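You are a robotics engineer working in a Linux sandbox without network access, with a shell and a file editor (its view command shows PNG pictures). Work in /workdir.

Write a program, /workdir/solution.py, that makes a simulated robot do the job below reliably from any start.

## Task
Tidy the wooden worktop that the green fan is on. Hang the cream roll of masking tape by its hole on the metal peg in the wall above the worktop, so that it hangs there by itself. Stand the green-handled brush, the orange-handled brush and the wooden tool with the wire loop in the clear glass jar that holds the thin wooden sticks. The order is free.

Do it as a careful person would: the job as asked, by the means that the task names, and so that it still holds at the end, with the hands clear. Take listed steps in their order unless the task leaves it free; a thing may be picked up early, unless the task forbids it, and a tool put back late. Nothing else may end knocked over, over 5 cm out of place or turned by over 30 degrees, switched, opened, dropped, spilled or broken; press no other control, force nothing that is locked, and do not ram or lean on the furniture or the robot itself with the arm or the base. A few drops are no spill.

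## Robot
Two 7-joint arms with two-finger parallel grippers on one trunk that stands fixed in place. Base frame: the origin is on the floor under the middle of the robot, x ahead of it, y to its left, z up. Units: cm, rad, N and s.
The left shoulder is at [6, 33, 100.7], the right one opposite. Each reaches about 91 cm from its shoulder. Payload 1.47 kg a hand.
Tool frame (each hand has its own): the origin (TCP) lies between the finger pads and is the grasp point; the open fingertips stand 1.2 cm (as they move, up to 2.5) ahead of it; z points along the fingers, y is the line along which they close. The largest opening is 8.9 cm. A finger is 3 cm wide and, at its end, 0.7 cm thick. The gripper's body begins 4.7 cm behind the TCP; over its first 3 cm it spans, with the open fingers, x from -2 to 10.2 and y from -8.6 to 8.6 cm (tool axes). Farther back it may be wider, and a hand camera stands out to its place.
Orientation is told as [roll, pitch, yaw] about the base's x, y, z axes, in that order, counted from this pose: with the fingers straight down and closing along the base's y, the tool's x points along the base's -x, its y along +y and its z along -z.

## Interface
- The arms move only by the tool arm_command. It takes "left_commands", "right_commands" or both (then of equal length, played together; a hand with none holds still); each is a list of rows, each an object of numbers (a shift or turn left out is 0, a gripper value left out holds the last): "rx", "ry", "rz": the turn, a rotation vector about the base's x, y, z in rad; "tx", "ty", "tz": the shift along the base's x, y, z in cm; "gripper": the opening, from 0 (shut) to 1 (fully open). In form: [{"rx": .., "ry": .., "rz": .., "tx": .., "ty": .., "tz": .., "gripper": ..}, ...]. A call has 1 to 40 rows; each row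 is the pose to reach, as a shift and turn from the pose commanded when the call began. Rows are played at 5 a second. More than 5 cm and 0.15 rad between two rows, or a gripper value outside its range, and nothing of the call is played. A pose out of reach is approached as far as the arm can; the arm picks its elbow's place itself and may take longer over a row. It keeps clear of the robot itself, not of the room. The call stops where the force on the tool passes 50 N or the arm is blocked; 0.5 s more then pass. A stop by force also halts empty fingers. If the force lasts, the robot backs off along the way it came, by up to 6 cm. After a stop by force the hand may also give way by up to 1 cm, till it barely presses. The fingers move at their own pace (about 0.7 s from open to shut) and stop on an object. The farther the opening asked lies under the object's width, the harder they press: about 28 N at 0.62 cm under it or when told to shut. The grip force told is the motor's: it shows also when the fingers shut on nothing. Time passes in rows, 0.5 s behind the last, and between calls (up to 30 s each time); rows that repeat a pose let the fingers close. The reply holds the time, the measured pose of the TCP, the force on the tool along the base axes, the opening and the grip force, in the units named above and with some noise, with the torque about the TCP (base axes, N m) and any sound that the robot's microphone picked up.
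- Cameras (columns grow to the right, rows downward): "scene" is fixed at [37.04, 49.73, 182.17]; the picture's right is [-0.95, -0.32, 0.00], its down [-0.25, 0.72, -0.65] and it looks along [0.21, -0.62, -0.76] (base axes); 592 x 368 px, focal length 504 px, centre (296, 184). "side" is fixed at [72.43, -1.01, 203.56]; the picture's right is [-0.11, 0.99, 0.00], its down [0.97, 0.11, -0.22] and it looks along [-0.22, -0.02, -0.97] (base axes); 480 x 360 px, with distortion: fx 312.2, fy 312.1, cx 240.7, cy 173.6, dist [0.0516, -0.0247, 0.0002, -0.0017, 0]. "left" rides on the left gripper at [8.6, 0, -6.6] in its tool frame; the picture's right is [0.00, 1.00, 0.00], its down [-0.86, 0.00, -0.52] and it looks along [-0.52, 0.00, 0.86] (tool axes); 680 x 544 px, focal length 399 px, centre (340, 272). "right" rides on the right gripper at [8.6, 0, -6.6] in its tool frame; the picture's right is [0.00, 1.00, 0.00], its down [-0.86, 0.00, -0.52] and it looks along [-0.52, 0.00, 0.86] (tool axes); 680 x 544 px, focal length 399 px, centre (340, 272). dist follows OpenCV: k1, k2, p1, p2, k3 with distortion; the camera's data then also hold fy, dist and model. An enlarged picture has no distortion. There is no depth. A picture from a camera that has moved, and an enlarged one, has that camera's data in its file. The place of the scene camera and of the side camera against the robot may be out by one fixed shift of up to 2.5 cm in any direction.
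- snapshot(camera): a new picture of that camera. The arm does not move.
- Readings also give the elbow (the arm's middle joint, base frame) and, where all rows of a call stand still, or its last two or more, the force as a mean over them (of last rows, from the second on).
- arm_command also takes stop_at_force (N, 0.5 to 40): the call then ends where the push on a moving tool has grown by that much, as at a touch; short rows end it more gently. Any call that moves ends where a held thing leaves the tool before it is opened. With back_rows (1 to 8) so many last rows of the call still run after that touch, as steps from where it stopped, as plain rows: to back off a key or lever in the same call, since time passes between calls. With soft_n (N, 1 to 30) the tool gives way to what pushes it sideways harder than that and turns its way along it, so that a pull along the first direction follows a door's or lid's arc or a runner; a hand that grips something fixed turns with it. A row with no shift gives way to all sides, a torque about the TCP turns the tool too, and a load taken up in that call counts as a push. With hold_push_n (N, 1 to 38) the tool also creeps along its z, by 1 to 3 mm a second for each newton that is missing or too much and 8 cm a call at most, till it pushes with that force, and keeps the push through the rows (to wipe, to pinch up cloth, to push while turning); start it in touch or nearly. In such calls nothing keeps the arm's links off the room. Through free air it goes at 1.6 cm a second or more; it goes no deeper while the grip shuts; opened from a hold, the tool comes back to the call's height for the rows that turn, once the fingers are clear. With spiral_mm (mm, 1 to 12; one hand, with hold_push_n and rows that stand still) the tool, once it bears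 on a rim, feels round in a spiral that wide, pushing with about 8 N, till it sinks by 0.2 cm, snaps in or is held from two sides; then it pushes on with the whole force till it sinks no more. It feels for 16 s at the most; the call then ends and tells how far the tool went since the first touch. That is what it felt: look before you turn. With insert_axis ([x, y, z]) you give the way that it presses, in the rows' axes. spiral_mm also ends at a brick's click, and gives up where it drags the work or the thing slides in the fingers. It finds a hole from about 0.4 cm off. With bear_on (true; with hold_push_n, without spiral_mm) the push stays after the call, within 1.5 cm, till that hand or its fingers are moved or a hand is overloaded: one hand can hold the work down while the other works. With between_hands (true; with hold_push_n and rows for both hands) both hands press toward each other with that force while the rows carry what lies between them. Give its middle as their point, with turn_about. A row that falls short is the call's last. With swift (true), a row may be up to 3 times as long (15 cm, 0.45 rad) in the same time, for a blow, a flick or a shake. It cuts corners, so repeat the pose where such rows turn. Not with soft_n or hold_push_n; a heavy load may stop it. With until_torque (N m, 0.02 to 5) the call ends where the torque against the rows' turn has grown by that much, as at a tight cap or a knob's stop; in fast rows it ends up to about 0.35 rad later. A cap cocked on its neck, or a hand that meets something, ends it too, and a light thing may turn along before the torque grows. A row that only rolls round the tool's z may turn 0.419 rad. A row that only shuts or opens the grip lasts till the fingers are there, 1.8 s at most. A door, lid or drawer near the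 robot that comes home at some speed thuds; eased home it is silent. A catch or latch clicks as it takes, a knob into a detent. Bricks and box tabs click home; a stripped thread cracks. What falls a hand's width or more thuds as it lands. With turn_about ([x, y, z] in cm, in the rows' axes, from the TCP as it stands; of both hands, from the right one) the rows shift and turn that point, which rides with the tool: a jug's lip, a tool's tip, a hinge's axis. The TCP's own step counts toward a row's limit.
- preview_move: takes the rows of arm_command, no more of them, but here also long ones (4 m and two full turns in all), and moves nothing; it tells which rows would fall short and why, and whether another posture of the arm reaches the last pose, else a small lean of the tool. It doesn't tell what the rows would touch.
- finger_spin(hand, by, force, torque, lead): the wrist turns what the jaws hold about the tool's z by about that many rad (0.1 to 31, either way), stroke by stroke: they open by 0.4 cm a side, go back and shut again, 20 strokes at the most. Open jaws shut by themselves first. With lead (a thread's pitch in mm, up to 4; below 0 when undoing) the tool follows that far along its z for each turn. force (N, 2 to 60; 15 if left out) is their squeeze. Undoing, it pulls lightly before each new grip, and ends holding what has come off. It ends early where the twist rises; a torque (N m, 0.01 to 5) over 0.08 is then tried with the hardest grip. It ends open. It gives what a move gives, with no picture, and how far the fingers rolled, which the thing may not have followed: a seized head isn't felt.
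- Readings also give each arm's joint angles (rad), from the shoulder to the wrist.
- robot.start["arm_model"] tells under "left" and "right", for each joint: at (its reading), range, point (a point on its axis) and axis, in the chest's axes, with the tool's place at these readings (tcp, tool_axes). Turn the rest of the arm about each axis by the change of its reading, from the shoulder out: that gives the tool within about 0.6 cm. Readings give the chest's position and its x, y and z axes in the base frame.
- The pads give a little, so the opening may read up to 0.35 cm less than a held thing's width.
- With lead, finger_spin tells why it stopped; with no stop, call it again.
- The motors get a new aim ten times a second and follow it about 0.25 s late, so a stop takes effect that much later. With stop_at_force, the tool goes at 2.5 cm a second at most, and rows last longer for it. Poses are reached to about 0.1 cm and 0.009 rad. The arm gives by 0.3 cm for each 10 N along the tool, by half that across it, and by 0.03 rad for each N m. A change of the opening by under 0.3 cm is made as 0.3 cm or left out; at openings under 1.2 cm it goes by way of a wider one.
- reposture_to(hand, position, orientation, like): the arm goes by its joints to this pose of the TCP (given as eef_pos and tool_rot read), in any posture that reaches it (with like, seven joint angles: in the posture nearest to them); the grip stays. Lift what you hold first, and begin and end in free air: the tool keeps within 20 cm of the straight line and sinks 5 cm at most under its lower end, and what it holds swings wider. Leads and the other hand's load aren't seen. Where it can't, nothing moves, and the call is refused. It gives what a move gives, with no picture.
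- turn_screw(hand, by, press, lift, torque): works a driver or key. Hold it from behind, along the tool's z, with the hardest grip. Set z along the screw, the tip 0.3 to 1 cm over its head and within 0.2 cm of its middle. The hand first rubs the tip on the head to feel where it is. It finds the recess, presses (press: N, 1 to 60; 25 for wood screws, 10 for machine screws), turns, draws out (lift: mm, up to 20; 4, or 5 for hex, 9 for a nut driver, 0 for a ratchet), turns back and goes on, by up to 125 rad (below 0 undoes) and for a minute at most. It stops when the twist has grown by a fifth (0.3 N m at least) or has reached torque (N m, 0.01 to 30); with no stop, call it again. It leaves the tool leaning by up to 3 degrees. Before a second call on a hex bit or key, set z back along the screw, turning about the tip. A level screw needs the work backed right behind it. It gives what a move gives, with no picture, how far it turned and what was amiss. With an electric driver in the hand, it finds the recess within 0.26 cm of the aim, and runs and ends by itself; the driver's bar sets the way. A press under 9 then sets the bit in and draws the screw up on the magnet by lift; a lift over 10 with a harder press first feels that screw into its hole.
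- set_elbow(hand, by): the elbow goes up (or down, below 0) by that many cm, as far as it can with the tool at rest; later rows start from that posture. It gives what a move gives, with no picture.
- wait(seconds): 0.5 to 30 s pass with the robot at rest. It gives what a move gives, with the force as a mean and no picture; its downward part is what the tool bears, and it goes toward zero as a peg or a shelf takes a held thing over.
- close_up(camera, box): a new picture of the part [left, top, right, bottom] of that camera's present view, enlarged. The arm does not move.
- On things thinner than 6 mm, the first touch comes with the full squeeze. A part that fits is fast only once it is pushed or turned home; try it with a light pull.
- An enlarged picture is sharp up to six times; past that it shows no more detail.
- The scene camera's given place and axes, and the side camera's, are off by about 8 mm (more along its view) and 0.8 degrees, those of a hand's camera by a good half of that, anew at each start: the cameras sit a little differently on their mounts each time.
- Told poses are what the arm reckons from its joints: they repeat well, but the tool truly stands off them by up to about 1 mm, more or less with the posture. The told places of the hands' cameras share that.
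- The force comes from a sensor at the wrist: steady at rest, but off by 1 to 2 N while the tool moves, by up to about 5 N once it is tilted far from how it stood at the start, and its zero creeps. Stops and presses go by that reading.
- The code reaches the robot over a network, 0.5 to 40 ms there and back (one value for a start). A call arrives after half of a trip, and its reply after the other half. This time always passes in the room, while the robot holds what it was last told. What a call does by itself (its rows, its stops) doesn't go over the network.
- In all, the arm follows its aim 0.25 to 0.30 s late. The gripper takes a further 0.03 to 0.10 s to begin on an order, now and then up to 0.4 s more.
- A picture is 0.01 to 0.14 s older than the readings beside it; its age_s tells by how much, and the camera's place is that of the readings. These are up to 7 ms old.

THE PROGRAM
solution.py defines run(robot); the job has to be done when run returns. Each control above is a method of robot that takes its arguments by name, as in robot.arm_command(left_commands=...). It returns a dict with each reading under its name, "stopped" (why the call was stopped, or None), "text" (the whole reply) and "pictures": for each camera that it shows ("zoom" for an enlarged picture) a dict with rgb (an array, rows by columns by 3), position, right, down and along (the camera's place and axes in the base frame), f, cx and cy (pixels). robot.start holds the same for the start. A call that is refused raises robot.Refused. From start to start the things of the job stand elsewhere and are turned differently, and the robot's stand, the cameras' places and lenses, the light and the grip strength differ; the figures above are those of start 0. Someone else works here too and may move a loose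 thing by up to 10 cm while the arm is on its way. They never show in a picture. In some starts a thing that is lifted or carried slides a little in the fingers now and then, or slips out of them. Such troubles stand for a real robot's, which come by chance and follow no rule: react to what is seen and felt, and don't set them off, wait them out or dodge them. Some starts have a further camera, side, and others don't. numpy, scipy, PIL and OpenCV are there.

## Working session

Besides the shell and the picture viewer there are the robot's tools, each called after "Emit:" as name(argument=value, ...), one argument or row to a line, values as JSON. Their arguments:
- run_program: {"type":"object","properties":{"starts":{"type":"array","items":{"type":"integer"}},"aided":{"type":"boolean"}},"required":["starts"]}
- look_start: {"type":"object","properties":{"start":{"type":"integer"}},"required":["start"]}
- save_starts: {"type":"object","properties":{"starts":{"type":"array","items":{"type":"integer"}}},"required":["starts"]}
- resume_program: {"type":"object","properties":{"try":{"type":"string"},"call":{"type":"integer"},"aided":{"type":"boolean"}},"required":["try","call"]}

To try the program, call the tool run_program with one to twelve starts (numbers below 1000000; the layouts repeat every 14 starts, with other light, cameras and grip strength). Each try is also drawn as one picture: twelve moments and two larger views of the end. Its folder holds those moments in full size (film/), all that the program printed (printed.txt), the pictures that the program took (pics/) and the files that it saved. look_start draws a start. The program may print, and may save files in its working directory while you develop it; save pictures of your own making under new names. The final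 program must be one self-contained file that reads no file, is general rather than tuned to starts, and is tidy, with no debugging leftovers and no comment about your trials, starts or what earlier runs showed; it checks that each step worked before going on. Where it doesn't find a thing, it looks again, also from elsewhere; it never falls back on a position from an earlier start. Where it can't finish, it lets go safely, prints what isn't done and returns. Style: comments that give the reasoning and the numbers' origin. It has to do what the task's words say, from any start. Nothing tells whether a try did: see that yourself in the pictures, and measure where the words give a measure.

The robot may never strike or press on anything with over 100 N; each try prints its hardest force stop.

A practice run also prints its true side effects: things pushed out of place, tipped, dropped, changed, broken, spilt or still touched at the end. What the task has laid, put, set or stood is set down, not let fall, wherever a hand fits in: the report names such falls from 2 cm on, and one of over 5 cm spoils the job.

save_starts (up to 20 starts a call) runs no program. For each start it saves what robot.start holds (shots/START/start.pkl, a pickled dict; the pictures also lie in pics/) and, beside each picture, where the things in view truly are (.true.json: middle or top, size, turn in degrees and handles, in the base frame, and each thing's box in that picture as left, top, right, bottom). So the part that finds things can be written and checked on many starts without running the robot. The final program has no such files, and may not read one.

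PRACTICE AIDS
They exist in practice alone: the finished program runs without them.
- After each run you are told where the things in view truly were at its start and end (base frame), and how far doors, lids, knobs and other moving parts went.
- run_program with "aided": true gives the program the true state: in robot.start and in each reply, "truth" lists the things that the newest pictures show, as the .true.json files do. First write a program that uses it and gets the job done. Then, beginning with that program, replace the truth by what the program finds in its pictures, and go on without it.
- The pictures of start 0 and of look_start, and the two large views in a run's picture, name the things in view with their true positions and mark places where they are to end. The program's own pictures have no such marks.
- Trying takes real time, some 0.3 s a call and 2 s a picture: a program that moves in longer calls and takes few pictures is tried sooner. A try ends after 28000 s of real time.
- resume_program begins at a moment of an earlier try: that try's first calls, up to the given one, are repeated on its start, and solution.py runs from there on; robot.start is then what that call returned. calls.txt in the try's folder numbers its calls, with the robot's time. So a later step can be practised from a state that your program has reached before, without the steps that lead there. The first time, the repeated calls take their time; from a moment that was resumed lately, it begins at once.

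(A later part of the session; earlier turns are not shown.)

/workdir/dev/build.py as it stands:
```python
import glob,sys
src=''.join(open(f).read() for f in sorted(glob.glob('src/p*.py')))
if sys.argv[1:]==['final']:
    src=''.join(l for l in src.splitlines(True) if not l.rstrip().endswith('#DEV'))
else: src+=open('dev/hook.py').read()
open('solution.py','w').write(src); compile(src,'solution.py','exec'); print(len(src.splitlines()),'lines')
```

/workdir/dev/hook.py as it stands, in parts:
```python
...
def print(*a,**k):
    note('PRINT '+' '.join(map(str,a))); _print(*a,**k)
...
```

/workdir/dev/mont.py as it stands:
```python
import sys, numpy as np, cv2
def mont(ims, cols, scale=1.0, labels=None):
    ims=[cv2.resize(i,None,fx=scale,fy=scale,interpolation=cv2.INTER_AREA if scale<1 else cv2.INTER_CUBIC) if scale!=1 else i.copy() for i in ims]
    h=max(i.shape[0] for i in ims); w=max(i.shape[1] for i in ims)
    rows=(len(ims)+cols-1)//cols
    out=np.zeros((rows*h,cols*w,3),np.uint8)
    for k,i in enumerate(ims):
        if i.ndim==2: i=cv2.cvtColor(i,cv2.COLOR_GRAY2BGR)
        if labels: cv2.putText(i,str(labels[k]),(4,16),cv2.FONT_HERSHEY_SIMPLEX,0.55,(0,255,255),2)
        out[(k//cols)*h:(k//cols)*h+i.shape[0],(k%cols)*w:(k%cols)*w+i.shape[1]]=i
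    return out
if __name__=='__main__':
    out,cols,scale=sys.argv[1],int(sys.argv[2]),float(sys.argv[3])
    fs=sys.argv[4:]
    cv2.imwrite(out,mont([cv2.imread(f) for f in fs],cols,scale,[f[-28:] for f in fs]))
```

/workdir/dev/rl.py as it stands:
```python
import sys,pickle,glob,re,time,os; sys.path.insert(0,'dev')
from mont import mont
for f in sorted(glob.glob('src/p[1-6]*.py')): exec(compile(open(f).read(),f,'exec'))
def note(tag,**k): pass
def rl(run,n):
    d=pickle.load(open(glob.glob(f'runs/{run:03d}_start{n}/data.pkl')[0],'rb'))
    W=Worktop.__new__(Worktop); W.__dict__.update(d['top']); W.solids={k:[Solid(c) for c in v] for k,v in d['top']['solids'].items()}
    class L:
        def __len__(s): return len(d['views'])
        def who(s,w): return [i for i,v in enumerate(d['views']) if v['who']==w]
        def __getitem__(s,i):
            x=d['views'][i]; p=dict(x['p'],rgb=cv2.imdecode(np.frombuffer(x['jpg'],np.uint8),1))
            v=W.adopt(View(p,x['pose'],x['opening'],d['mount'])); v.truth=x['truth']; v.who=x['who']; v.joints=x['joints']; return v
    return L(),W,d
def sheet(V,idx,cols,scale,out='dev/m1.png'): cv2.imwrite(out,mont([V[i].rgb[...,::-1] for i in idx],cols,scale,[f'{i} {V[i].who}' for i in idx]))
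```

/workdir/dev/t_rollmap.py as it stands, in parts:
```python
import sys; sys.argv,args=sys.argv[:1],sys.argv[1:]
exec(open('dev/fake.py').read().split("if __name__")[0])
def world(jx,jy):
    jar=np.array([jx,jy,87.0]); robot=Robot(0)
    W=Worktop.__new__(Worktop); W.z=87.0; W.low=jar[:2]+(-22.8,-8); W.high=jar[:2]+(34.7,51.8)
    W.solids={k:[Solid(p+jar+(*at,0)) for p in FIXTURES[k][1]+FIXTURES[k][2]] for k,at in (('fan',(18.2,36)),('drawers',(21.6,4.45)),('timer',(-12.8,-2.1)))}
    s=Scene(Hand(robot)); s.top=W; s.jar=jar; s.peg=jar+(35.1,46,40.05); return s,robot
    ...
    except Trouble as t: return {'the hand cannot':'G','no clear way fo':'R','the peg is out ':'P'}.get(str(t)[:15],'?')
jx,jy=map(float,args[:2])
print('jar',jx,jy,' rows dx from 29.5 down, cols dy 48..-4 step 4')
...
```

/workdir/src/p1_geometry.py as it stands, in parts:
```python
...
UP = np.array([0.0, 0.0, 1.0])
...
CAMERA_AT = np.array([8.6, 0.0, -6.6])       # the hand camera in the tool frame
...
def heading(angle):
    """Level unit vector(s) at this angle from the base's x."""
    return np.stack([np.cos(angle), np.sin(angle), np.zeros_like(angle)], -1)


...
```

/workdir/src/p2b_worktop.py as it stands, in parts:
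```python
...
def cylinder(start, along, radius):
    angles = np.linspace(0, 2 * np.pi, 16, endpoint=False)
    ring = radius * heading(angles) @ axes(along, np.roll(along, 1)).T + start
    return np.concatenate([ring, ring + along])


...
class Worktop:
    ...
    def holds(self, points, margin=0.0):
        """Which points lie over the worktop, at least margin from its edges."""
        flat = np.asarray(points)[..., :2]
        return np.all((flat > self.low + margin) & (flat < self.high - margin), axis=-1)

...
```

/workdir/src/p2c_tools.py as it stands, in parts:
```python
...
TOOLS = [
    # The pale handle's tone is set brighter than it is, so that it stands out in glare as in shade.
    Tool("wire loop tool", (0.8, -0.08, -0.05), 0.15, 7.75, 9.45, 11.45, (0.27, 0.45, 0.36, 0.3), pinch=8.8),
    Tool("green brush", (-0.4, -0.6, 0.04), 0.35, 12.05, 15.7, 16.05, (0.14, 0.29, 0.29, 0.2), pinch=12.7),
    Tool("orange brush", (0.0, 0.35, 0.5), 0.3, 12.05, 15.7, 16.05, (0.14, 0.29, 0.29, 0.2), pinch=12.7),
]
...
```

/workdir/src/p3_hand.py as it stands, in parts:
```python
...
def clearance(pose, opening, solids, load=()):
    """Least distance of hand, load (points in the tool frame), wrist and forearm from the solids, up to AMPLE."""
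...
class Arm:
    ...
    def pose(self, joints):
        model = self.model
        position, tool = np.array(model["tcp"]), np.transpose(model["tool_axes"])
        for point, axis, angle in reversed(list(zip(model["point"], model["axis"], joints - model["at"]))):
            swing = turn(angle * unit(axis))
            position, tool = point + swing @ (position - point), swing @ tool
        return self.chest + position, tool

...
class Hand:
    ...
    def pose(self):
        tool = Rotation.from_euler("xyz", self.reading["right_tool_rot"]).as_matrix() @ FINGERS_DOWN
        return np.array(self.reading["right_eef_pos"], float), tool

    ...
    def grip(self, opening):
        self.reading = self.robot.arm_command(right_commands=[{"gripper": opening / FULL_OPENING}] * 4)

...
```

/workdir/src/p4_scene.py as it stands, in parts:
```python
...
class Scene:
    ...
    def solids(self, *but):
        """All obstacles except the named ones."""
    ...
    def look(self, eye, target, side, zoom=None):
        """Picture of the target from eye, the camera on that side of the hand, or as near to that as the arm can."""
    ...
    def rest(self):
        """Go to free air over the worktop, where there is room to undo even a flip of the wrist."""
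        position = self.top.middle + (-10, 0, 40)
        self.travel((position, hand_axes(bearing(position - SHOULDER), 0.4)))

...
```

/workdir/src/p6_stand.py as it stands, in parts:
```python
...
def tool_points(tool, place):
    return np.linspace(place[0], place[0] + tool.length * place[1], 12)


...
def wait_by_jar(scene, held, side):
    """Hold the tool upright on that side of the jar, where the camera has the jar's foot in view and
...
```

```bash
cd /workdir && sed 's/ j=.*//' runs/020_start103/log.txt | grep -B6 -A8 "not seen in the hand" | cut -c1-150; grep "tool held" runs/020_start103/log.txt; python - <<'EOF'
exec(open('dev/rl.py').read())
for s in range(100,112):
    V,W,d=rl(20,s); print(s,'low',np.round(W.low-d['jar'][:2],1),'high',np.round(W.high-d['jar'][:2],1),'z %.2f'%W.z,{k:np.round(v[0].corners.mean(0)-d['jar'],1).tolist()[:2] for k,v in W.solids.items()})
EOF
```

```text
  263 c138 v29 straighten: was=[-0.29,0.27,-0.53,1.33,0.67,1.82,-2.37] to=[-0.72,0.24,0.01,1.35,0.55,1.75,-2.3] dev=0.40 room=2.85
  264 c139 v29 straightened: now=[-0.71,0.24,-0.0,1.34,0.55,1.76,-2.3] st=None
  264 c140 v30    truth moved loop: to=[50.0,-51.2,92.8] by=[0.0,-1.6,-12.7] yaw=-105.00 tilt=65
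  264 c140 v30 jar top: jar=[49.66,-51.0,87.08] s=0.44
  264 c141 v31 sides: best=[[50.0,0.01],[110.0,0.01],[100.0,0.02],[60.0,0.02]]
  270 c144 v32 tool held: gain=-0.00 start=7.00 end=-0.75 skew=-0.07 step=0.07
  270 c144 v32 PRINT Setback with the wire loop tool: the wire loop tool is not seen in the hand: 
  274 c147 v33 straighten: was=[-0.34,-0.46,0.27,1.7,0.19,1.48,-0.15] to=[0.09,-0.43,-0.0,1.71,0.0,1.46,-0.0] dev=0.35 room=4.00
  275 c148 v33 straightened: now=[0.09,-0.43,0.0,1.71,0.0,1.46,-0.0] st=None
  284 c154 v34 straighten: was=[0.28,-0.22,-0.44,1.44,0.44,1.91,-1.57] to=[-0.26,-0.19,-0.01,1.43,0.53,1.96,-1.65] dev=0.30 room=4.00
  286 c155 v34 straightened: now=[-0.22,-0.19,-0.04,1.43,0.53,1.95,-1.65] st=None
  293 c159 v35 straighten: was=[-0.85,-0.86,1.14,1.82,0.42,1.05,0.24] to=[0.87,-0.13,0.01,1.79,-0.71,1.18,0.99] dev=12.39 room=4.00
  295 c160 v35 straightened: now=[0.82,-0.12,0.06,1.78,-0.7,1.18,0.99] st=None
  300 c163 v36 straighten: was=[0.73,-0.33,-0.6,1.65,-0.24,1.3,0.12] to=[-0.07,-0.26,-0.0,1.66,0.03,1.28,-0.07] dev=1.09 room=4.00
  301 c164 v36 straightened: now=[-0.06,-0.26,-0.01,1.66,0.03,1.28,-0.07] st=None
  246 c131 v27 tool held: gain=0.49 start=-0.85 end=-0.45 skew=-0.10 step=0.18
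  270 c144 v32 tool held: gain=-0.00 start=7.00 end=-0.75 skew=-0.07 step=0.07
  419 c227 v50 tool held: gain=0.64 start=-0.20 end=-0.25 skew=-0.00 step=0.62
  495 c268 v60 tool held: gain=0.64 start=-0.15 end=-0.20 skew=0.06 step=1.19
100 low [-22.8  -8. ] high [34.7 51.7] z 87.11 {'fan': [18.3, 36.0], 'drawers': [21.7, 4.4], 'timer': [-12.7, -2.1]}
101 low [-22.8  -8. ] high [34.5 51.5] z 87.09 {'fan': [18.2, 35.9], 'drawers': [21.5, 4.3], 'timer': [-12.8, -2.0]}
102 low [-22.8  -8.1] high [34.5 51.6] z 87.08 {'fan': [18.3, 36.0], 'drawers': [21.5, 4.4], 'timer': [-12.8, -2.1]}
103 low [-22.7  -8.1] high [34.5 51.7] z 87.08 {'fan': [18.3, 35.9], 'drawers': [21.4, 4.3], 'timer': [-12.8, -2.2]}
104 low [-22.8  -8.1] high [34.7 51.9] z 87.06 {'fan': [18.2, 36.0], 'drawers': [21.2, 4.4], 'timer': [-12.8, -2.1]}
105 low [-22.5  -8. ] high [34.8 51.8] z 87.13 {'fan': [18.3, 36.1], 'drawers': [21.3, 4.5], 'timer': [-12.7, -2.1]}
106 low [-22.8  -8.2] high [34.7 51.8] z 87.05 {'fan': [18.3, 36.0], 'drawers': [21.3, 4.4], 'timer': [-12.8, -2.1]}
107 low [-22.7  -8. ] high [34.8 51.8] z 87.07 {'fan': [18.3, 36.1], 'drawers': [21.5, 4.4], 'timer': [-12.7, -2.0]}
108 low [-22.9  -8.1] high [34.6 51.6] z 86.99 {'fan': [18.2, 35.9], 'drawers': [21.6, 4.4], 'timer': [-12.8, -2.1]}
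109 low [-22.8  -8.2] high [34.4 51.8] z 87.13 {'fan': [18.1, 36.0], 'drawers': [21.4, 4.5], 'timer': [-12.8, -2.1]}
110 low [-22.9  -8.2] high [34.6 51.8] z 87.07 {'fan': [18.2, 36.0], 'drawers': [21.3, 4.5], 'timer': [-12.8, -2.1]}
111 low [-22.8  -8.2] high [34.9 51.8] z 87.07 {'fan': [18.3, 36.0], 'drawers': [21.7, 4.4], 'timer': [-12.8, -2.1]}
```

```bash
cd /workdir && sed 's/ j=.*//' runs/020_start103/log.txt | grep -v straighten | awk '$1>215 && $1<266' | cut -c1-150; echo; sed 's/ j=.*//' runs/020_start104/log.txt | grep -v straighten | awk '$1>90 && $1<260' | cut -c1-150;  python - <<'EOF'
exec(open('dev/rl.py').read())
V,W,d=rl(20,103); sheet(V,[27,28,29,31],2,0.8)
EOF
```

```text
  227 c120 v25 grasp: tool=wire loop tool s=8.80 jar=True ang=[85.61,55.0,0.0] op=2.25 room=1.89
  227 c121 v26 glimpse: s=0.81 aside=-0.02 along=-0.13
  232 c123 v26 touch: dz=-0.16
  235 c125 v26 grip: w=0.72
  246 c131 v27    truth in hand loop: at=[0.8,0.07,4.93] yaw=-105.00 tilt=84
  246 c131 v27 tool held: gain=0.49 start=-0.85 end=-0.45 skew=-0.10 step=0.18
  246 c131 v27    est in hand: at=[0.84,-0.02,5.03] w=0.68
  246 c132 v28    truth in hand loop: at=[0.78,-0.03,4.94] yaw=-105.00 tilt=84
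  246 c132 v28 jar side: s=0.55 d=[0.1,0.0,0.0]
  250 c134 v29    truth in hand loop: at=[0.76,0.06,4.82] yaw=-105.00 tilt=84
  250 c135 v29 stop: why=stopped in row 24 (right hand): the held thing left the tool; the commanded pose is now the measured one
  255 c135 v29 inserted: side=80.00 touched=True foot=[0.29,1.76,5.4] depth=9.42
  264 c140 v30    truth moved loop: to=[50.0,-51.2,92.8] by=[0.0,-1.6,-12.7] yaw=-105.00 tilt=65
  264 c140 v30 jar top: jar=[49.66,-51.0,87.08] s=0.44
  264 c141 v31 sides: best=[[50.0,0.01],[110.0,0.01],[100.0,0.02],[60.0,0.02]]

   94 c53 v14    truth moved roll: to=[39.2,-24.7,87.9] by=[-9.6,-2.7,0.0] yaw=-91.00 tilt=0
   94 c53 v14 roll look: roll=[39.1,-24.74,87.06] s=0.53
  100 c57 v15 roll look: roll=[39.15,-24.74,87.06] s=0.68
  106 c59 v15 grip: w=0.81
  108 c61 v16    truth in hand roll: at=[0.01,-4.29,1.8] yaw=-90.00 tilt=0
  108 c61 v16 roll held: s=0.35 xz=[-1.05,2.95] tip=-7.17 k=1.00 w=0.81
  108 c63 v16 STOP: why=stopped in row 8 (right hand): the held thing left the tool; the comma at=[37.9,-29.15,105.27] w=0.00
  111 c63 v16 PRINT Setback with the roll of tape: stopped in row 8 (right hand): the held thing left the tool; the commanded pose is now the measured
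  111 c64 v17    truth moved roll: to=[39.0,-25.0,88.0] by=[0.0,0.0,-2.5] yaw=-91.00 tilt=0
  145 c86 v22 survey: roll=[38.95,-24.99,87.06] rs=0.82 wire=[55.2,-29.54,87.51] gree=[36.69,12.66,87.35] oran=[48.06,6.51,87.35]
  163 c89 v23 jar top: jar=[44.75,-40.99,87.06] s=0.52
  165 c93 v25 jar top: jar=[44.75,-41.04,87.06] s=0.52
  165 c94 v26 sides: best=[[70.0,-0.16],[80.0,-0.15],[60.0,-0.15],[90.0,-0.14]]
  176 c102 v28 tool look: s=0.84 centre=[50.42,-32.67,87.51] yaw=-145.86
  189 c106 v28 grasp: tool=wire loop tool s=7.50 jar=False ang=[74.67,-30.0,-5.0] op=2.86 room=2.13
  189 c107 v29 glimpse: s=0.54 aside=0.15 along=0.12
  194 c109 v29 touch: dz=-0.11
  195 c111 v29 STOP: why=stopped in row 2 (right hand): the held thing left the tool; the comma at=[49.12,-33.41,90.57] w=0.00
  197 c111 v29 grip: w=0.00
  207 c117 v30    truth moved loop: to=[50.3,-32.0,87.4] by=[-0.2,0.7,0.0] yaw=-116.00 tilt=1
  210 c120 v31 tool look: s=0.81 centre=[50.24,-31.98,87.51] yaw=-115.25
  219 c124 v31 grasp: tool=wire loop tool s=6.50 jar=False ang=[64.1,-15.0,0.0] op=2.38 room=1.37
  219 c125 v32 glimpse: s=0.61 aside=-0.03 along=0.18
  224 c127 v32 touch: dz=-0.07
  227 c129 v32 grip: w=0.83
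  240 c135 v33    truth in hand loop: at=[1.7,0.01,2.0] yaw=164.00 tilt=1
  247 c138 v33 laid: centre=[41.65,-13.14,87.51] yaw=164.11
  252 c141 v34    truth moved loop: to=[42.2,-13.3,87.4] by=[0.0,0.1,-2.6] yaw=164.00 tilt=1
  255 c144 v35 tool look: s=0.87 centre=[42.13,-13.29,87.51] yaw=163.11
```

View /workdir/dev/m1.png

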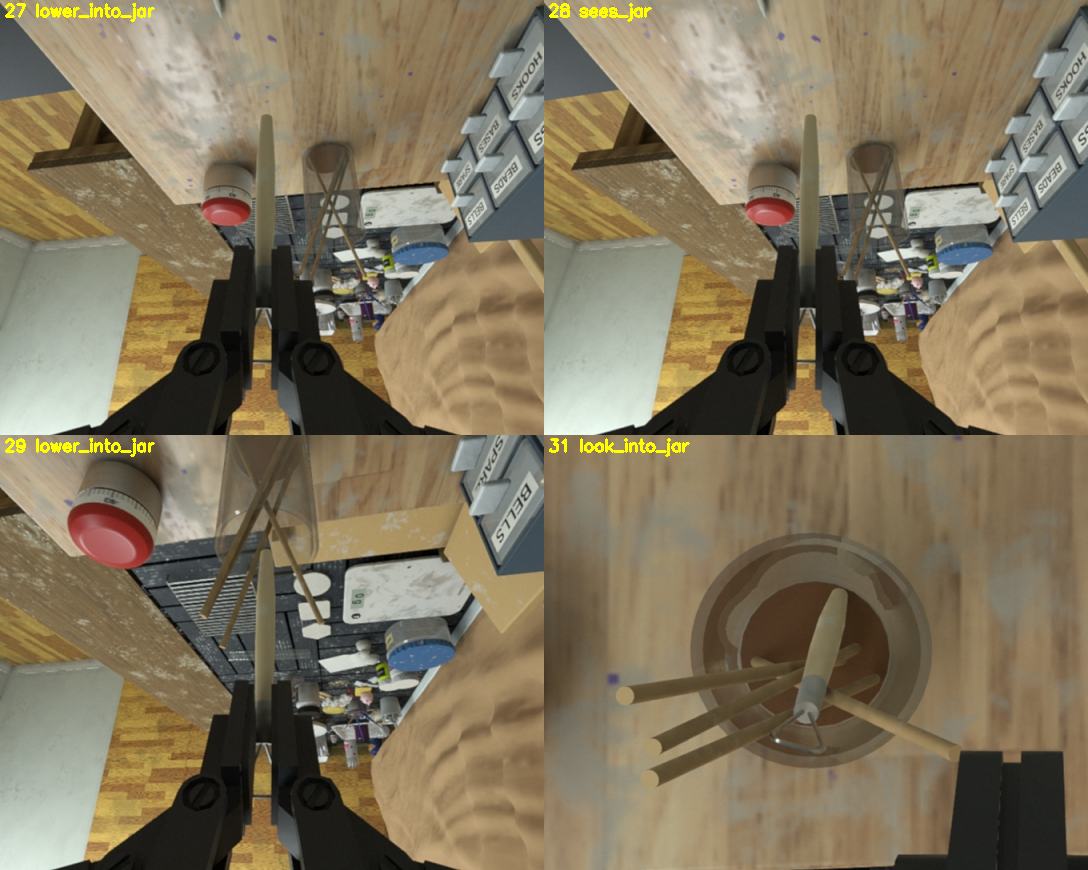

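```bash
cd /workdir && cat dev/o1.txt | tail -1; cat > dev/t_jarmap.py <<'EOF'
import sys; sys.argv,args=sys.argv[:1],sys.argv[1:]
exec(open('dev/t_rollmap.py').read().split("jx,jy=map")[0].replace("import sys; sys.argv,args=sys.argv[:1],sys.argv[1:]",""))
def trial(jx,jy,dx,dy):
    s,robot=world(jx,jy); s.jar=s.jar+(dx,dy,0)
    if min(x.clearance(cylinder(s.jar+0.1*UP,10*UP,3.1)) for x in s.solids('jar','sticks','worktop','plug','bench'))<0.3 or not s.top.holds(s.jar,2.5): return '   -  '
    out=[]
    try: s.rest(); s.look(s.jar+36*UP,s.jar+(8,0,0),heading(np.pi/2)); eye=(s.hand.pose[0]+s.hand.pose[1]@CAMERA_AT-s.jar-36*UP); lk='' if np.linalg.norm(eye)<0.1 else '*'
    except Trouble: lk='L'
    for tool in TOOLS[:2]:
        g=jar_pinch(tool,(s.top.middle+(0,0,.4),heading(np.radians(-104.))),87.0); n=0
        for side in np.radians(np.arange(-180,180,30)):
            s.load=[]; s.rest(); s.hand.grip(0); s.load=[tool_points(tool,g.held)]
            n+=wait_by_jar(s,g.held,side)
        out.append(n)
    return '%2d/%-2d%1s'%(*out,lk)
jx,jy=map(float,args[:2])
print('jar',jx,jy,' rows dx, cols dy 10..-5')
for dx in (10,7,3.5,0,-3.5,-7,-10):
    print('%5.1f '%dx+' '.join(trial(jx,jy,dx,dy) if np.hypot(dx,dy)<10.1 else '      ' for dy in (10,7,3.5,0,-5)),flush=True)
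EOF
(timeout 570 python -W ignore dev/t_jarmap.py 54.8 -41 > dev/o1.txt 2>&1 &) ; timeout 570 python -W ignore dev/t_jarmap.py 44.8 -51 > dev/o2.txt 2>&1; sleep 5; cat dev/o1.txt dev/o2.txt
```

```text
6 rows 1416 (283 s) compute 12 s
jar 54.8 -41.0  rows dx, cols dy 10..-5
 10.0                       1/3         
  7.0         4/4    3/4    1/3    0/3 *
  3.5         4/4    3/4    2/3    2/3 *
  0.0  4/5    4/4    3/4    3/4    1/3 *
 -3.5         5/5    4/5    3/4    1/3 *
 -7.0         5/5    4/5      -      -  
-10.0                         -         
jar 44.8 -51.0  rows dx, cols dy 10..-5
 10.0                       2/4         
  7.0         4/5    4/5    2/4    1/3 *
  3.5         4/4    5/5    3/4    2/3 *
  0.0  6/7    5/4    6/5    4/5    2/4 *
 -3.5         5/5    6/6    4/5    1/4 *
 -7.0         7/6    7/6      -      -  
-10.0                         -         
```

```bash
cd /workdir && ls && python dev/build.py final && wc -l solution.py && awk 'length>120' solution.py | wc -l && grep -n "DEV\|note(" solution.py | head
```

```text
__pycache__
dev
pics
runs
shots
solution.py
src
start0
1547 lines
1547 solution.py
0
```

```bash
cd /workdir && sed -n 1,420p solution.py
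```

```text
import collections
import contextlib
import functools
import itertools

import cv2
import numpy as np
from scipy import ndimage
from scipy.optimize import least_squares, minimize
from scipy.spatial import ConvexHull
from scipy.spatial.transform import Rotation

# ---------------------------------------------------------------------------
# Geometry. Lengths are in cm; a pose is (position, 3x3 matrix of the tool's axes).
# ---------------------------------------------------------------------------

UP = np.array([0.0, 0.0, 1.0])
FINGERS_DOWN = np.diag([-1.0, 1.0, -1.0])    # the tool's axes at roll = pitch = yaw = 0
FULL_OPENING = 8.9
CAMERA_AT = np.array([8.6, 0.0, -6.6])       # the hand camera in the tool frame
CAMERA_AXES = np.array([[0.0, -0.855, -0.518], [1.0, 0.0, 0.0], [0.0, -0.518, 0.855]])


def unit(v):
    return np.asarray(v, float) / np.linalg.norm(v)


def heading(angle):
    """Level unit vector(s) at this angle from the base's x."""
    return np.stack([np.cos(angle), np.sin(angle), np.zeros_like(angle)], -1)


def bearing(v):
    return np.arctan2(v[1], v[0])


def wrap(angle):
    return (angle + np.pi) % (2 * np.pi) - np.pi


def turn(vector):
    return Rotation.from_rotvec(vector).as_matrix()


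def turn_between(a, b):
    """Rotation vector, in base axes, that takes the axes a to the axes b."""
    return Rotation.from_matrix(b @ a.T).as_rotvec()


def axes(z, x):
    """Right-handed axes with this z, and x as near to the given one as can be."""
    z = unit(z)
    x = unit(x - z * np.dot(x, z))
    return np.column_stack([x, np.cross(z, x), z])


def camera_pose(eye, target, side):
    """Tool pose that aims the hand camera from eye at target, the camera on that side of the hand."""
    along = unit(target - eye)
    down = -axes(along, side)[:, 0]
    tool = Rotation.from_matrix(np.column_stack([np.cross(down, along), down, along]) @ CAMERA_AXES.T).as_matrix()
    return eye - tool @ CAMERA_AT, tool


def fingertip(opening):
    """How far the fingertips stand ahead of the TCP. They swing on 5.5 cm links, which gives the
    stated 1.2 cm when fully open and 2.55 cm when nearly shut."""
    return np.sqrt(5.5 ** 2 - (opening / 2 - 0.82) ** 2) - 2.94


def finger_parts(opening):
    """Corners of the convex parts of both fingers, in the tool frame (measured in side views)."""
    half, tip = opening / 2, fingertip(opening)
    swing = np.arcsin((half - 0.82) / 5.5) + 0.48
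    elbow = (3.5 + 5.3 * np.sin(swing), -9.1 + 5.3 * np.cos(swing))
    outlines = [  # half width along x, outline in y and z
        (1.5, [(half, tip), (half + 0.7, tip), (half + 0.7, tip - 4.1), (half, tip - 4.1)]),              # pad
        (0.9, [(half, tip - 0.6), (half + 1.4, tip - 0.6), (half + 1.4, tip - 4.1), (half, tip - 4.1)]),  # rib
        (1.5, [(half + 0.1, tip - 3.9), (half + 1.9, tip - 3.9), (2.7, -7.6), (1.3, -7.6)]),              # inner link
        (0.7, [(half + 1.9, tip - 4.2), elbow, (5.0, -7.6), (half + 0.5, tip - 5.2)]),                    # outer link
    ]
    return [np.array([(x, side * y, z) for x in (-width, width) for y, z in outline])
            for side in (-1, 1) for width, outline in outlines]


class View:
    """One picture of the hand camera, and the geometry to go between pixels and the base frame."""

    def __init__(self, picture, tool_pose, opening, mount):
        self.rgb = np.ascontiguousarray(picture["rgb"])
        self.f, self.centre = picture["f"], np.array([picture["cx"], picture["cy"]]) - 0.5
        self.told_eye = np.array(picture["position"], float)
        self.told_axes = np.column_stack([picture["right"], picture["down"], picture["along"]])
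        self.tool_pose, self.opening = tool_pose, opening
        self.set_mount(mount)

    def set_mount(self, mount):
        """mount: how the camera truly sits against its told place (turn and shift, camera axes)."""
        self.axes = self.told_axes @ turn(mount[:3])
        self.eye = self.told_eye + self.told_axes @ mount[3:]

    def project(self, points):
        seen = (np.asarray(points) - self.eye) @ self.axes
        return self.centre + self.f * seen[..., :2] / np.maximum(seen[..., 2:], 1e-3)

    def rays(self, pixels):
        flat = (np.asarray(pixels, float) - self.centre) / self.f
        rays = np.concatenate([flat, np.ones_like(flat[..., :1])], -1) @ self.axes.T
        return rays / np.linalg.norm(rays, axis=-1, keepdims=True)

    def on_level(self, pixels, z):
        rays = self.rays(pixels)
        return self.eye + rays * (z - self.eye[2]) / np.minimum(rays[..., 2:], -1e-3)

    def sample(self, image, points, outside=0.0):
        """Values of an image of this view's size where the points show."""
        pixels = self.project(points).astype(np.float32)
        count = pixels[..., 0].size
        # remap takes at most 32767 rows and columns, so the points are laid out 1024 to a row.
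        sheet = np.resize(pixels, (-(-count // 1024), 1024, 2))
        values = cv2.remap(np.asarray(image, np.float32), sheet, None, cv2.INTER_LINEAR, borderValue=(outside,) * 4)
        return values.reshape((-1,) + image.shape[2:])[:count].reshape(pixels.shape[:-1] + image.shape[2:])

    def unhidden(self, margin=5):
        """1 where the fingers do not hide the room, with a margin in pixels."""
        position, tool = self.tool_pose
        mask = np.ones(self.rgb.shape[:2], np.uint8)
        for part in finger_parts(self.opening):
            cv2.fillConvexPoly(mask, cv2.convexHull(self.project(position + part @ tool.T).astype(np.int32)), 0)
        return cv2.erode(mask, np.ones((2 * margin + 1,) * 2, np.uint8))


def grid(centre, reach, step, z):
    """Level square of points round a centre: rows run along y, columns along x."""
    steps = np.arange(-round(reach / step), round(reach / step) + 1) * step
    x, y = np.meshgrid(centre[0] + steps, centre[1] + steps)
    return np.stack([x, y, np.full_like(x, z)], -1)


def meet(eye_a, rays_a, eye_b, rays_b):
    """Where pairs of rays pass closest, and by how much they miss each other there."""
    cos = np.sum(rays_a * rays_b, -1, keepdims=True)
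    along_a, along_b = (rays_a @ (eye_b - eye_a))[..., None], (rays_b @ (eye_b - eye_a))[..., None]
    spread = np.maximum(1 - cos ** 2, 1e-9)
    a = eye_a + rays_a * (along_a - cos * along_b) / spread
    b = eye_b + rays_b * (cos * along_a - along_b) / spread
    return (a + b) / 2, np.linalg.norm(a - b, axis=-1)


# ---------------------------------------------------------------------------
# The worktop's level and the camera's true mount, from the wood's own grain and stains.
# ---------------------------------------------------------------------------

def features(gray, mask):
    points, descriptors = cv2.SIFT_create(3000, contrastThreshold=0.01).detectAndCompute(gray, mask)
    return np.array([p.pt for p in points]).reshape(-1, 2), descriptors


def matches(a, b):
    """Pixels of the features that two pictures clearly share (Lowe's ratio test)."""
    if min(len(a[0]), len(b[0])) < 2:
        return np.zeros((0, 2)), np.zeros((0, 2))
    pairs = [m for m, runner_up in cv2.BFMatcher().knnMatch(a[1], b[1], k=2) if m.distance < 0.8 * runner_up.distance]
    return a[0][[m.queryIdx for m in pairs]], b[0][[m.trainIdx for m in pairs]]


def rough_top(first, second):
    """Middle of the level surface that fills most of two views taken a short step apart, or None."""
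    pixels = matches(*(features(cv2.cvtColor(v.rgb, cv2.COLOR_RGB2GRAY), v.unhidden(40)) for v in (first, second)))
    points, miss = meet(first.eye, first.rays(pixels[0]), second.eye, second.rays(pixels[1]))
    # Only what lies within the arms' reach counts: that leaves out the floor.
    points = points[(miss < 0.5) & (np.linalg.norm(points - first.eye, axis=1) < 95)]
    company = np.abs(points[:, 2, None] - points[:, 2]) < 1.0
    if len(points) == 0 or company.sum(1).max() < 40:
        return None
    level = points[company[company.sum(1).argmax()]]
    return np.append(np.percentile(level[:, :2], [3, 97], axis=0).mean(0), np.median(level[:, 2]))


def calibrate(views, middle):
    """The mount and the worktop's height at which all views put its marks in the same places.
    Returns them with those marks, or None if the views do not agree."""
    ground, step = grid(middle, 40, 0.1, middle[2]), 0.1
    found = []
    for view in views:
        flat = view.sample(cv2.cvtColor(view.rgb, cv2.COLOR_RGB2GRAY), ground).astype(np.uint8)
        found.append(features(flat, (view.sample(view.unhidden(40), ground) > 0.99).astype(np.uint8)))
    links = []
    for i, j in itertools.combinations(range(len(views)), 2):
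        a, b = (ground[0, 0] + np.pad(p * step, ((0, 0), (0, 1))) for p in matches(found[i], found[j]))
        near = np.linalg.norm(a - b, axis=1) < 4.0      # the stated errors shift a mark by less than this
        links.append((views[i], views[i].project(a[near]), views[j], views[j].project(b[near])))

    def places(guess):
        for view in views:
            view.set_mount(guess[:6])
        return (np.concatenate([a.on_level(pixels, guess[6]) for a, pixels, _, _ in links]),
                np.concatenate([b.on_level(pixels, guess[6]) for _, _, b, pixels in links]))

    def misfit(guess):
        return np.subtract(*places(guess))[:, :2].ravel()

    guess = np.append(np.zeros(6), middle[2])
    if misfit(guess).size < 200:
        return None
    for tolerance in (0.5, 0.15, 0.05):     # marks on things that stand up drop out as this shrinks
        guess = least_squares(misfit, guess, loss="cauchy", f_scale=tolerance, x_scale=[0.02] * 3 + [1] * 4).x
    a, b = places(guess)
    marks = a[np.linalg.norm(a - b, axis=1) < 0.15]
    return (guess[:6], guess[6], marks) if len(marks) >= 100 else None


# ---------------------------------------------------------------------------
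# The worktop and what stands on it. Sizes and colours were measured in the hand camera's pictures.
# ---------------------------------------------------------------------------

def cylinder(start, along, radius):
    angles = np.linspace(0, 2 * np.pi, 16, endpoint=False)
    ring = radius * heading(angles) @ axes(along, np.roll(along, 1)).T + start
    return np.concatenate([ring, ring + along])


def block(low, high):
    return np.array(list(itertools.product(*zip(low, high))), float)


# Things that must not be touched: their tone against the wood, the convex parts that show that
# tone, and further parts; all from the middle of the foot. They stand square to the worktop.
FIXTURES = {
    "fan": ((0.15, -0.40, -0.19),
            [cylinder((0, 0, 0), (0, 0, 1.8), 6.4), cylinder((-2.7, 0, 13.5), (5.1, 0, 0), 8.7)],
            [cylinder((2, 0, 13.5), (4.5, 0, 0), 3.3), block((-4.8, -2, 0), (5.5, 2, 3.3)),
             block((-2, -2, 0), (5.5, 2, 11))]),
    "drawers": ((-0.45, -0.33, -0.37),
                [block((-6, -10.4, 0), (6, 10.4, 9.8))],
                [block((-6.5, -10.4, 0), (-6, 10.4, 9.8))]
                + [block((-8.1, y - 1.3, 0.8), (-6, y + 1.3, 7.0)) for y in (-6.8, 0, 6.8)]),
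    "timer": ((-0.9, 1.1, -0.1),
              [cylinder((0, 0, 3.8), (0, 0, 1.7), 3.0)],
              [cylinder((0, 0, 0), (0, 0, 6.2), 3.3)]),
}


class Solid:
    """A convex obstacle."""

    def __init__(self, corners):
        self.corners, self.faces = corners, np.unique(ConvexHull(corners).equations.round(6), axis=0)

    def clearance(self, points):
        """Least distance to the points; near edges and corners it errs on the low side."""
        return (points @ self.faces[:, :3].T + self.faces[:, 3]).max(-1).min(-1)


def tones(rgb):
    """Log of green, of red/green and of green/blue: light and colour cast only add constants to these."""
    log = np.log(rgb.astype(np.float32) + 4)
    return np.stack([log[..., 1], log[..., 0] - log[..., 1], log[..., 1] - log[..., 2]], -1)


def outline(view, parts):
    """1 where these convex parts show in the view."""
    mask = np.zeros(view.rgb.shape[:2], np.uint8)
    for corners in parts:
        if np.min((corners - view.eye) @ view.axes[:, 2]) > 0.5:
            pixels = np.clip(view.project(corners), -3e4, 3e4) * 16
            cv2.fillConvexPoly(mask, cv2.convexHull(pixels.round().astype(np.int32)), 1, shift=4)
    return mask


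def best_near(score, guess, steps):
    """Values near the guess with the highest score, and that score. steps: a first stride for each."""
    guess, steps = np.asarray(guess, float), np.asarray(steps, float)
    simplex = np.vstack([np.zeros(len(guess)), np.eye(len(guess))])
    found = minimize(lambda u: -score(guess + u * steps), simplex[0], method="Nelder-Mead",
                     options={"initial_simplex": simplex, "xatol": 0.02, "fatol": np.inf})
    return guess + found.x * steps, -found.fun


def peak(values, points):
    return points[np.unravel_index(values.argmax(), values.shape)]


def flat_picture(views, ground):
    """Median tone of a level grid over the views that show it (0 where none does), and where any does."""
    valid = np.array([v.sample(v.clear, ground) > 0.99 for v in views])[..., None]
    ranked = np.sort(np.where(valid, [v.sample(v.tone, ground) for v in views], np.inf), axis=0)
    count = valid.sum(0)
    pair = [np.take_along_axis(ranked, np.maximum(rank, 0)[None], 0)[0] for rank in ((count - 1) // 2, count // 2)]
    return np.where(count > 0, (pair[0] + pair[1]) / 2, 0).astype(np.float32), count[..., 0] > 0


class Worktop:
    """Height, edges and tone of the worktop, and the obstacles on it."""

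    def __init__(self, views, z, marks):
        self.z, self.solids = z, {}
        self.wood = np.median(np.concatenate([v.sample(tones(v.rgb), marks)[v.sample(v.unhidden(), marks) > 0.99]
                                              for v in views]), axis=0)
        # The wood's marks give most of its extent; the edges proper come once the fixtures are known.
        self.low, self.high = np.percentile(marks[:, :2], [2, 98], axis=0) + [[-4], [4]]
        self.find_fixtures([self.adopt(v) for v in views])
        self.find_edges([self.adopt(v) for v in views])

    @property
    def middle(self):
        return np.append((self.low + self.high) / 2, self.z)

    def adopt(self, view):
        """Give a view its tones against the wood, and a mask of where no finger or fixture is in the way."""
        hiding = [solid.corners for name in FIXTURES for solid in self.solids.get(name, [])]
        view.tone, view.clear = tones(view.rgb) - self.wood, view.unhidden() * (1 - outline(view, hiding))
        return view

    def holds(self, points, margin=0.0):
        """Which points lie over the worktop, at least margin from its edges."""
        flat = np.asarray(points)[..., :2]
        return np.all((flat > self.low + margin) & (flat < self.high - margin), axis=-1)

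    def find_fixtures(self, views):
        for name, (tone, shown, further) in FIXTURES.items():
            offs = [v.tone - np.array(tone, np.float32) for v in views]
            tolerance = 0.07 + 0.2 * np.linalg.norm(tone[1:])
            masks = [(np.hypot(off[..., 1], off[..., 2]) < tolerance) & (np.abs(off[..., 0]) < 0.6) for off in offs]
            ground = grid(self.middle, 36, 0.5, self.z + np.mean(shown[0][:, 2]))
            votes = ndimage.gaussian_filter(np.mean([v.sample(m, ground) for v, m in zip(views, masks)], 0), 4)
            # Pixels of its tone speak for an outline that takes them in, all others a little against.
            gains = [((m - 0.3) * v.clear).astype(np.float32) for v, m in zip(views, masks)]

            def cover(foot):
                parts = [part + np.append(foot, self.z) for part in shown]
                return sum(float(gain[outline(v, parts) > 0].sum()) for v, gain in zip(views, gains))

            foot, score = best_near(cover, peak(votes * self.holds(ground), ground)[:2], (2, 2))
            if score > 0:
                self.solids[name] = [Solid(part + np.append(foot, self.z)) for part in shown + further]

    def find_edges(self, views):
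        """Each edge is the first line, going outward, along which the wood ends or the tone jumps."""
        ground = grid(self.middle, 45, 0.25, self.z)
        flat, inside = flat_picture(views, ground)[0], self.holds(ground, 5)
        for axis, (sheet, places) in enumerate([(flat[inside.any(1)], ground[0, 1:-1, 0]),
                                                (flat[:, inside.any(0)].swapaxes(0, 1), ground[1:-1, 0, 1])]):
            foreign = np.linalg.norm(sheet[:, 1:-1] * (0.2, 1, 1), axis=-1) > 0.22
            jumps = np.linalg.norm((sheet[:, 2:] - sheet[:, :-2]) * (0.5, 1, 1), axis=-1) > 0.12
            # The median keeps a brush that lies along a line from counting as the end of the wood.
            edges = places[(ndimage.median_filter(foreign.mean(0), 9) > 0.25) | (jumps.mean(0) > 0.6)]
            self.low[axis] = np.max(edges[edges < self.low[axis] + 5], initial=self.low[axis] - 8)
            self.high[axis] = np.min(edges[edges > self.high[axis] - 5], initial=self.high[axis] + 15)


# ---------------------------------------------------------------------------
# The three tools. Places along a tool count from its foot, the end of the handle.
# ---------------------------------------------------------------------------

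GREY = np.array([0.0, -0.22, -0.27])     # the tone of anything colourless against the wood
# A tool in plain view scores 0.65 to 0.9, half hidden about 0.35. Cord and grain score up to 0.42.
TOOL_SEEN, TOOL_GLIMPSED = 0.48, 0.2
TOOL_STANDS = 0.3       # behind the glass it scores 0.3 to 0.65, and the sticks alone less


class Tool:
    """Shape and colour of a tool: a coloured handle, then a colourless head (ferrule, bristles)."""

    def __init__(self, name, tone, contrast, handle, head, length, radii, pinch):
        self.name, self.tone, self.contrast = name, np.array(tone), contrast
        self.handle, self.head, self.length = handle, head, length
        self.radii = radii      # at the foot, half way along the handle, at its end, at the head's end
        self.pinch = pinch      # where it is held for the jar: on the ferrule, so that most of it hangs below

    def radius(self, along):
        return np.interp(along, (0, self.handle / 2, self.handle, self.head), self.radii)

    def unlikeness(self, tone):
        """How far each tone is from the handle's and from the head's. Brightness counts less, for shadows.
        Nothing colourless passes for a handle, however pale: that rules out the fan's cord."""
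        handle = np.linalg.norm((tone - self.tone) * (0.4, 1, 1), axis=-1) / self.contrast
        head = np.linalg.norm((tone - GREY) * (0.1, 1, 1), axis=-1) / 0.2
        return np.stack([np.maximum(handle, 3.5 - 3 * head), head], -1).astype(np.float32)


TOOLS = [
    # The pale handle's tone is set brighter than it is, so that it stands out in glare as in shade.
    Tool("wire loop tool", (0.8, -0.08, -0.05), 0.15, 7.75, 9.45, 11.45, (0.27, 0.45, 0.36, 0.3), pinch=8.8),
    Tool("green brush", (-0.4, -0.6, 0.04), 0.35, 12.05, 15.7, 16.05, (0.14, 0.29, 0.29, 0.2), pinch=12.7),
    Tool("orange brush", (0.0, 0.35, 0.5), 0.3, 12.05, 15.7, 16.05, (0.14, 0.29, 0.29, 0.2), pinch=12.7),
]


class ToolMatch:
    """Scores a place of a tool in some views: the share of it that stands out in its own colours."""

    def __init__(self, tool, views):
        self.views, self.images = views, [np.dstack([tool.unlikeness(v.tone), v.clear]) for v in views]
        self.along = np.arange(-1.45, tool.head, 0.1)
        radius = tool.radius(self.along)[:, None]
        self.across = np.hstack([radius * (-0.7, 0, 0.7), radius + (0.12, 0.3), -radius - (0.12, 0.3)])
        # The handle's colour just beyond its ends counts against a place: that pins it lengthwise.
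        on_handle, on_head = (self.along > 0) & (self.along < tool.handle), self.along > tool.handle
        beyond = ~on_handle & (self.along < tool.handle + 1.5)
        self.weights = np.column_stack([(on_handle - 0.7 * beyond) / on_handle.sum(), on_head / on_head.sum()])
        self.lengths = np.array([tool.handle, tool.head - tool.handle]) / tool.head

    def __call__(self, foot, direction):
        return float(self.shares(foot, direction) @ self.lengths)

    def shares(self, foot, direction):
        """The scores of the handle and of the head."""
        axis = foot + self.along[:, None] * direction
        found, seen = 0, 0
        for view, image in zip(self.views, self.images):
            side = unit(np.cross(direction, view.eye - foot))
            values = view.sample(image, axis[:, None] + self.across[..., None] * side)
            flanks = np.minimum(values[:, 3:5, :2].mean(1), values[:, 5:, :2].mean(1))
            inside, clear = values[:, :3, :2].mean(1), values[..., 2:].min(1) > 0.99
            found = found + clear * np.tanh(1.5 * np.maximum(flanks - inside, -0.05))
            seen = seen + clear
        return np.sum(self.weights * found / np.maximum(seen, 1), axis=0)
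```

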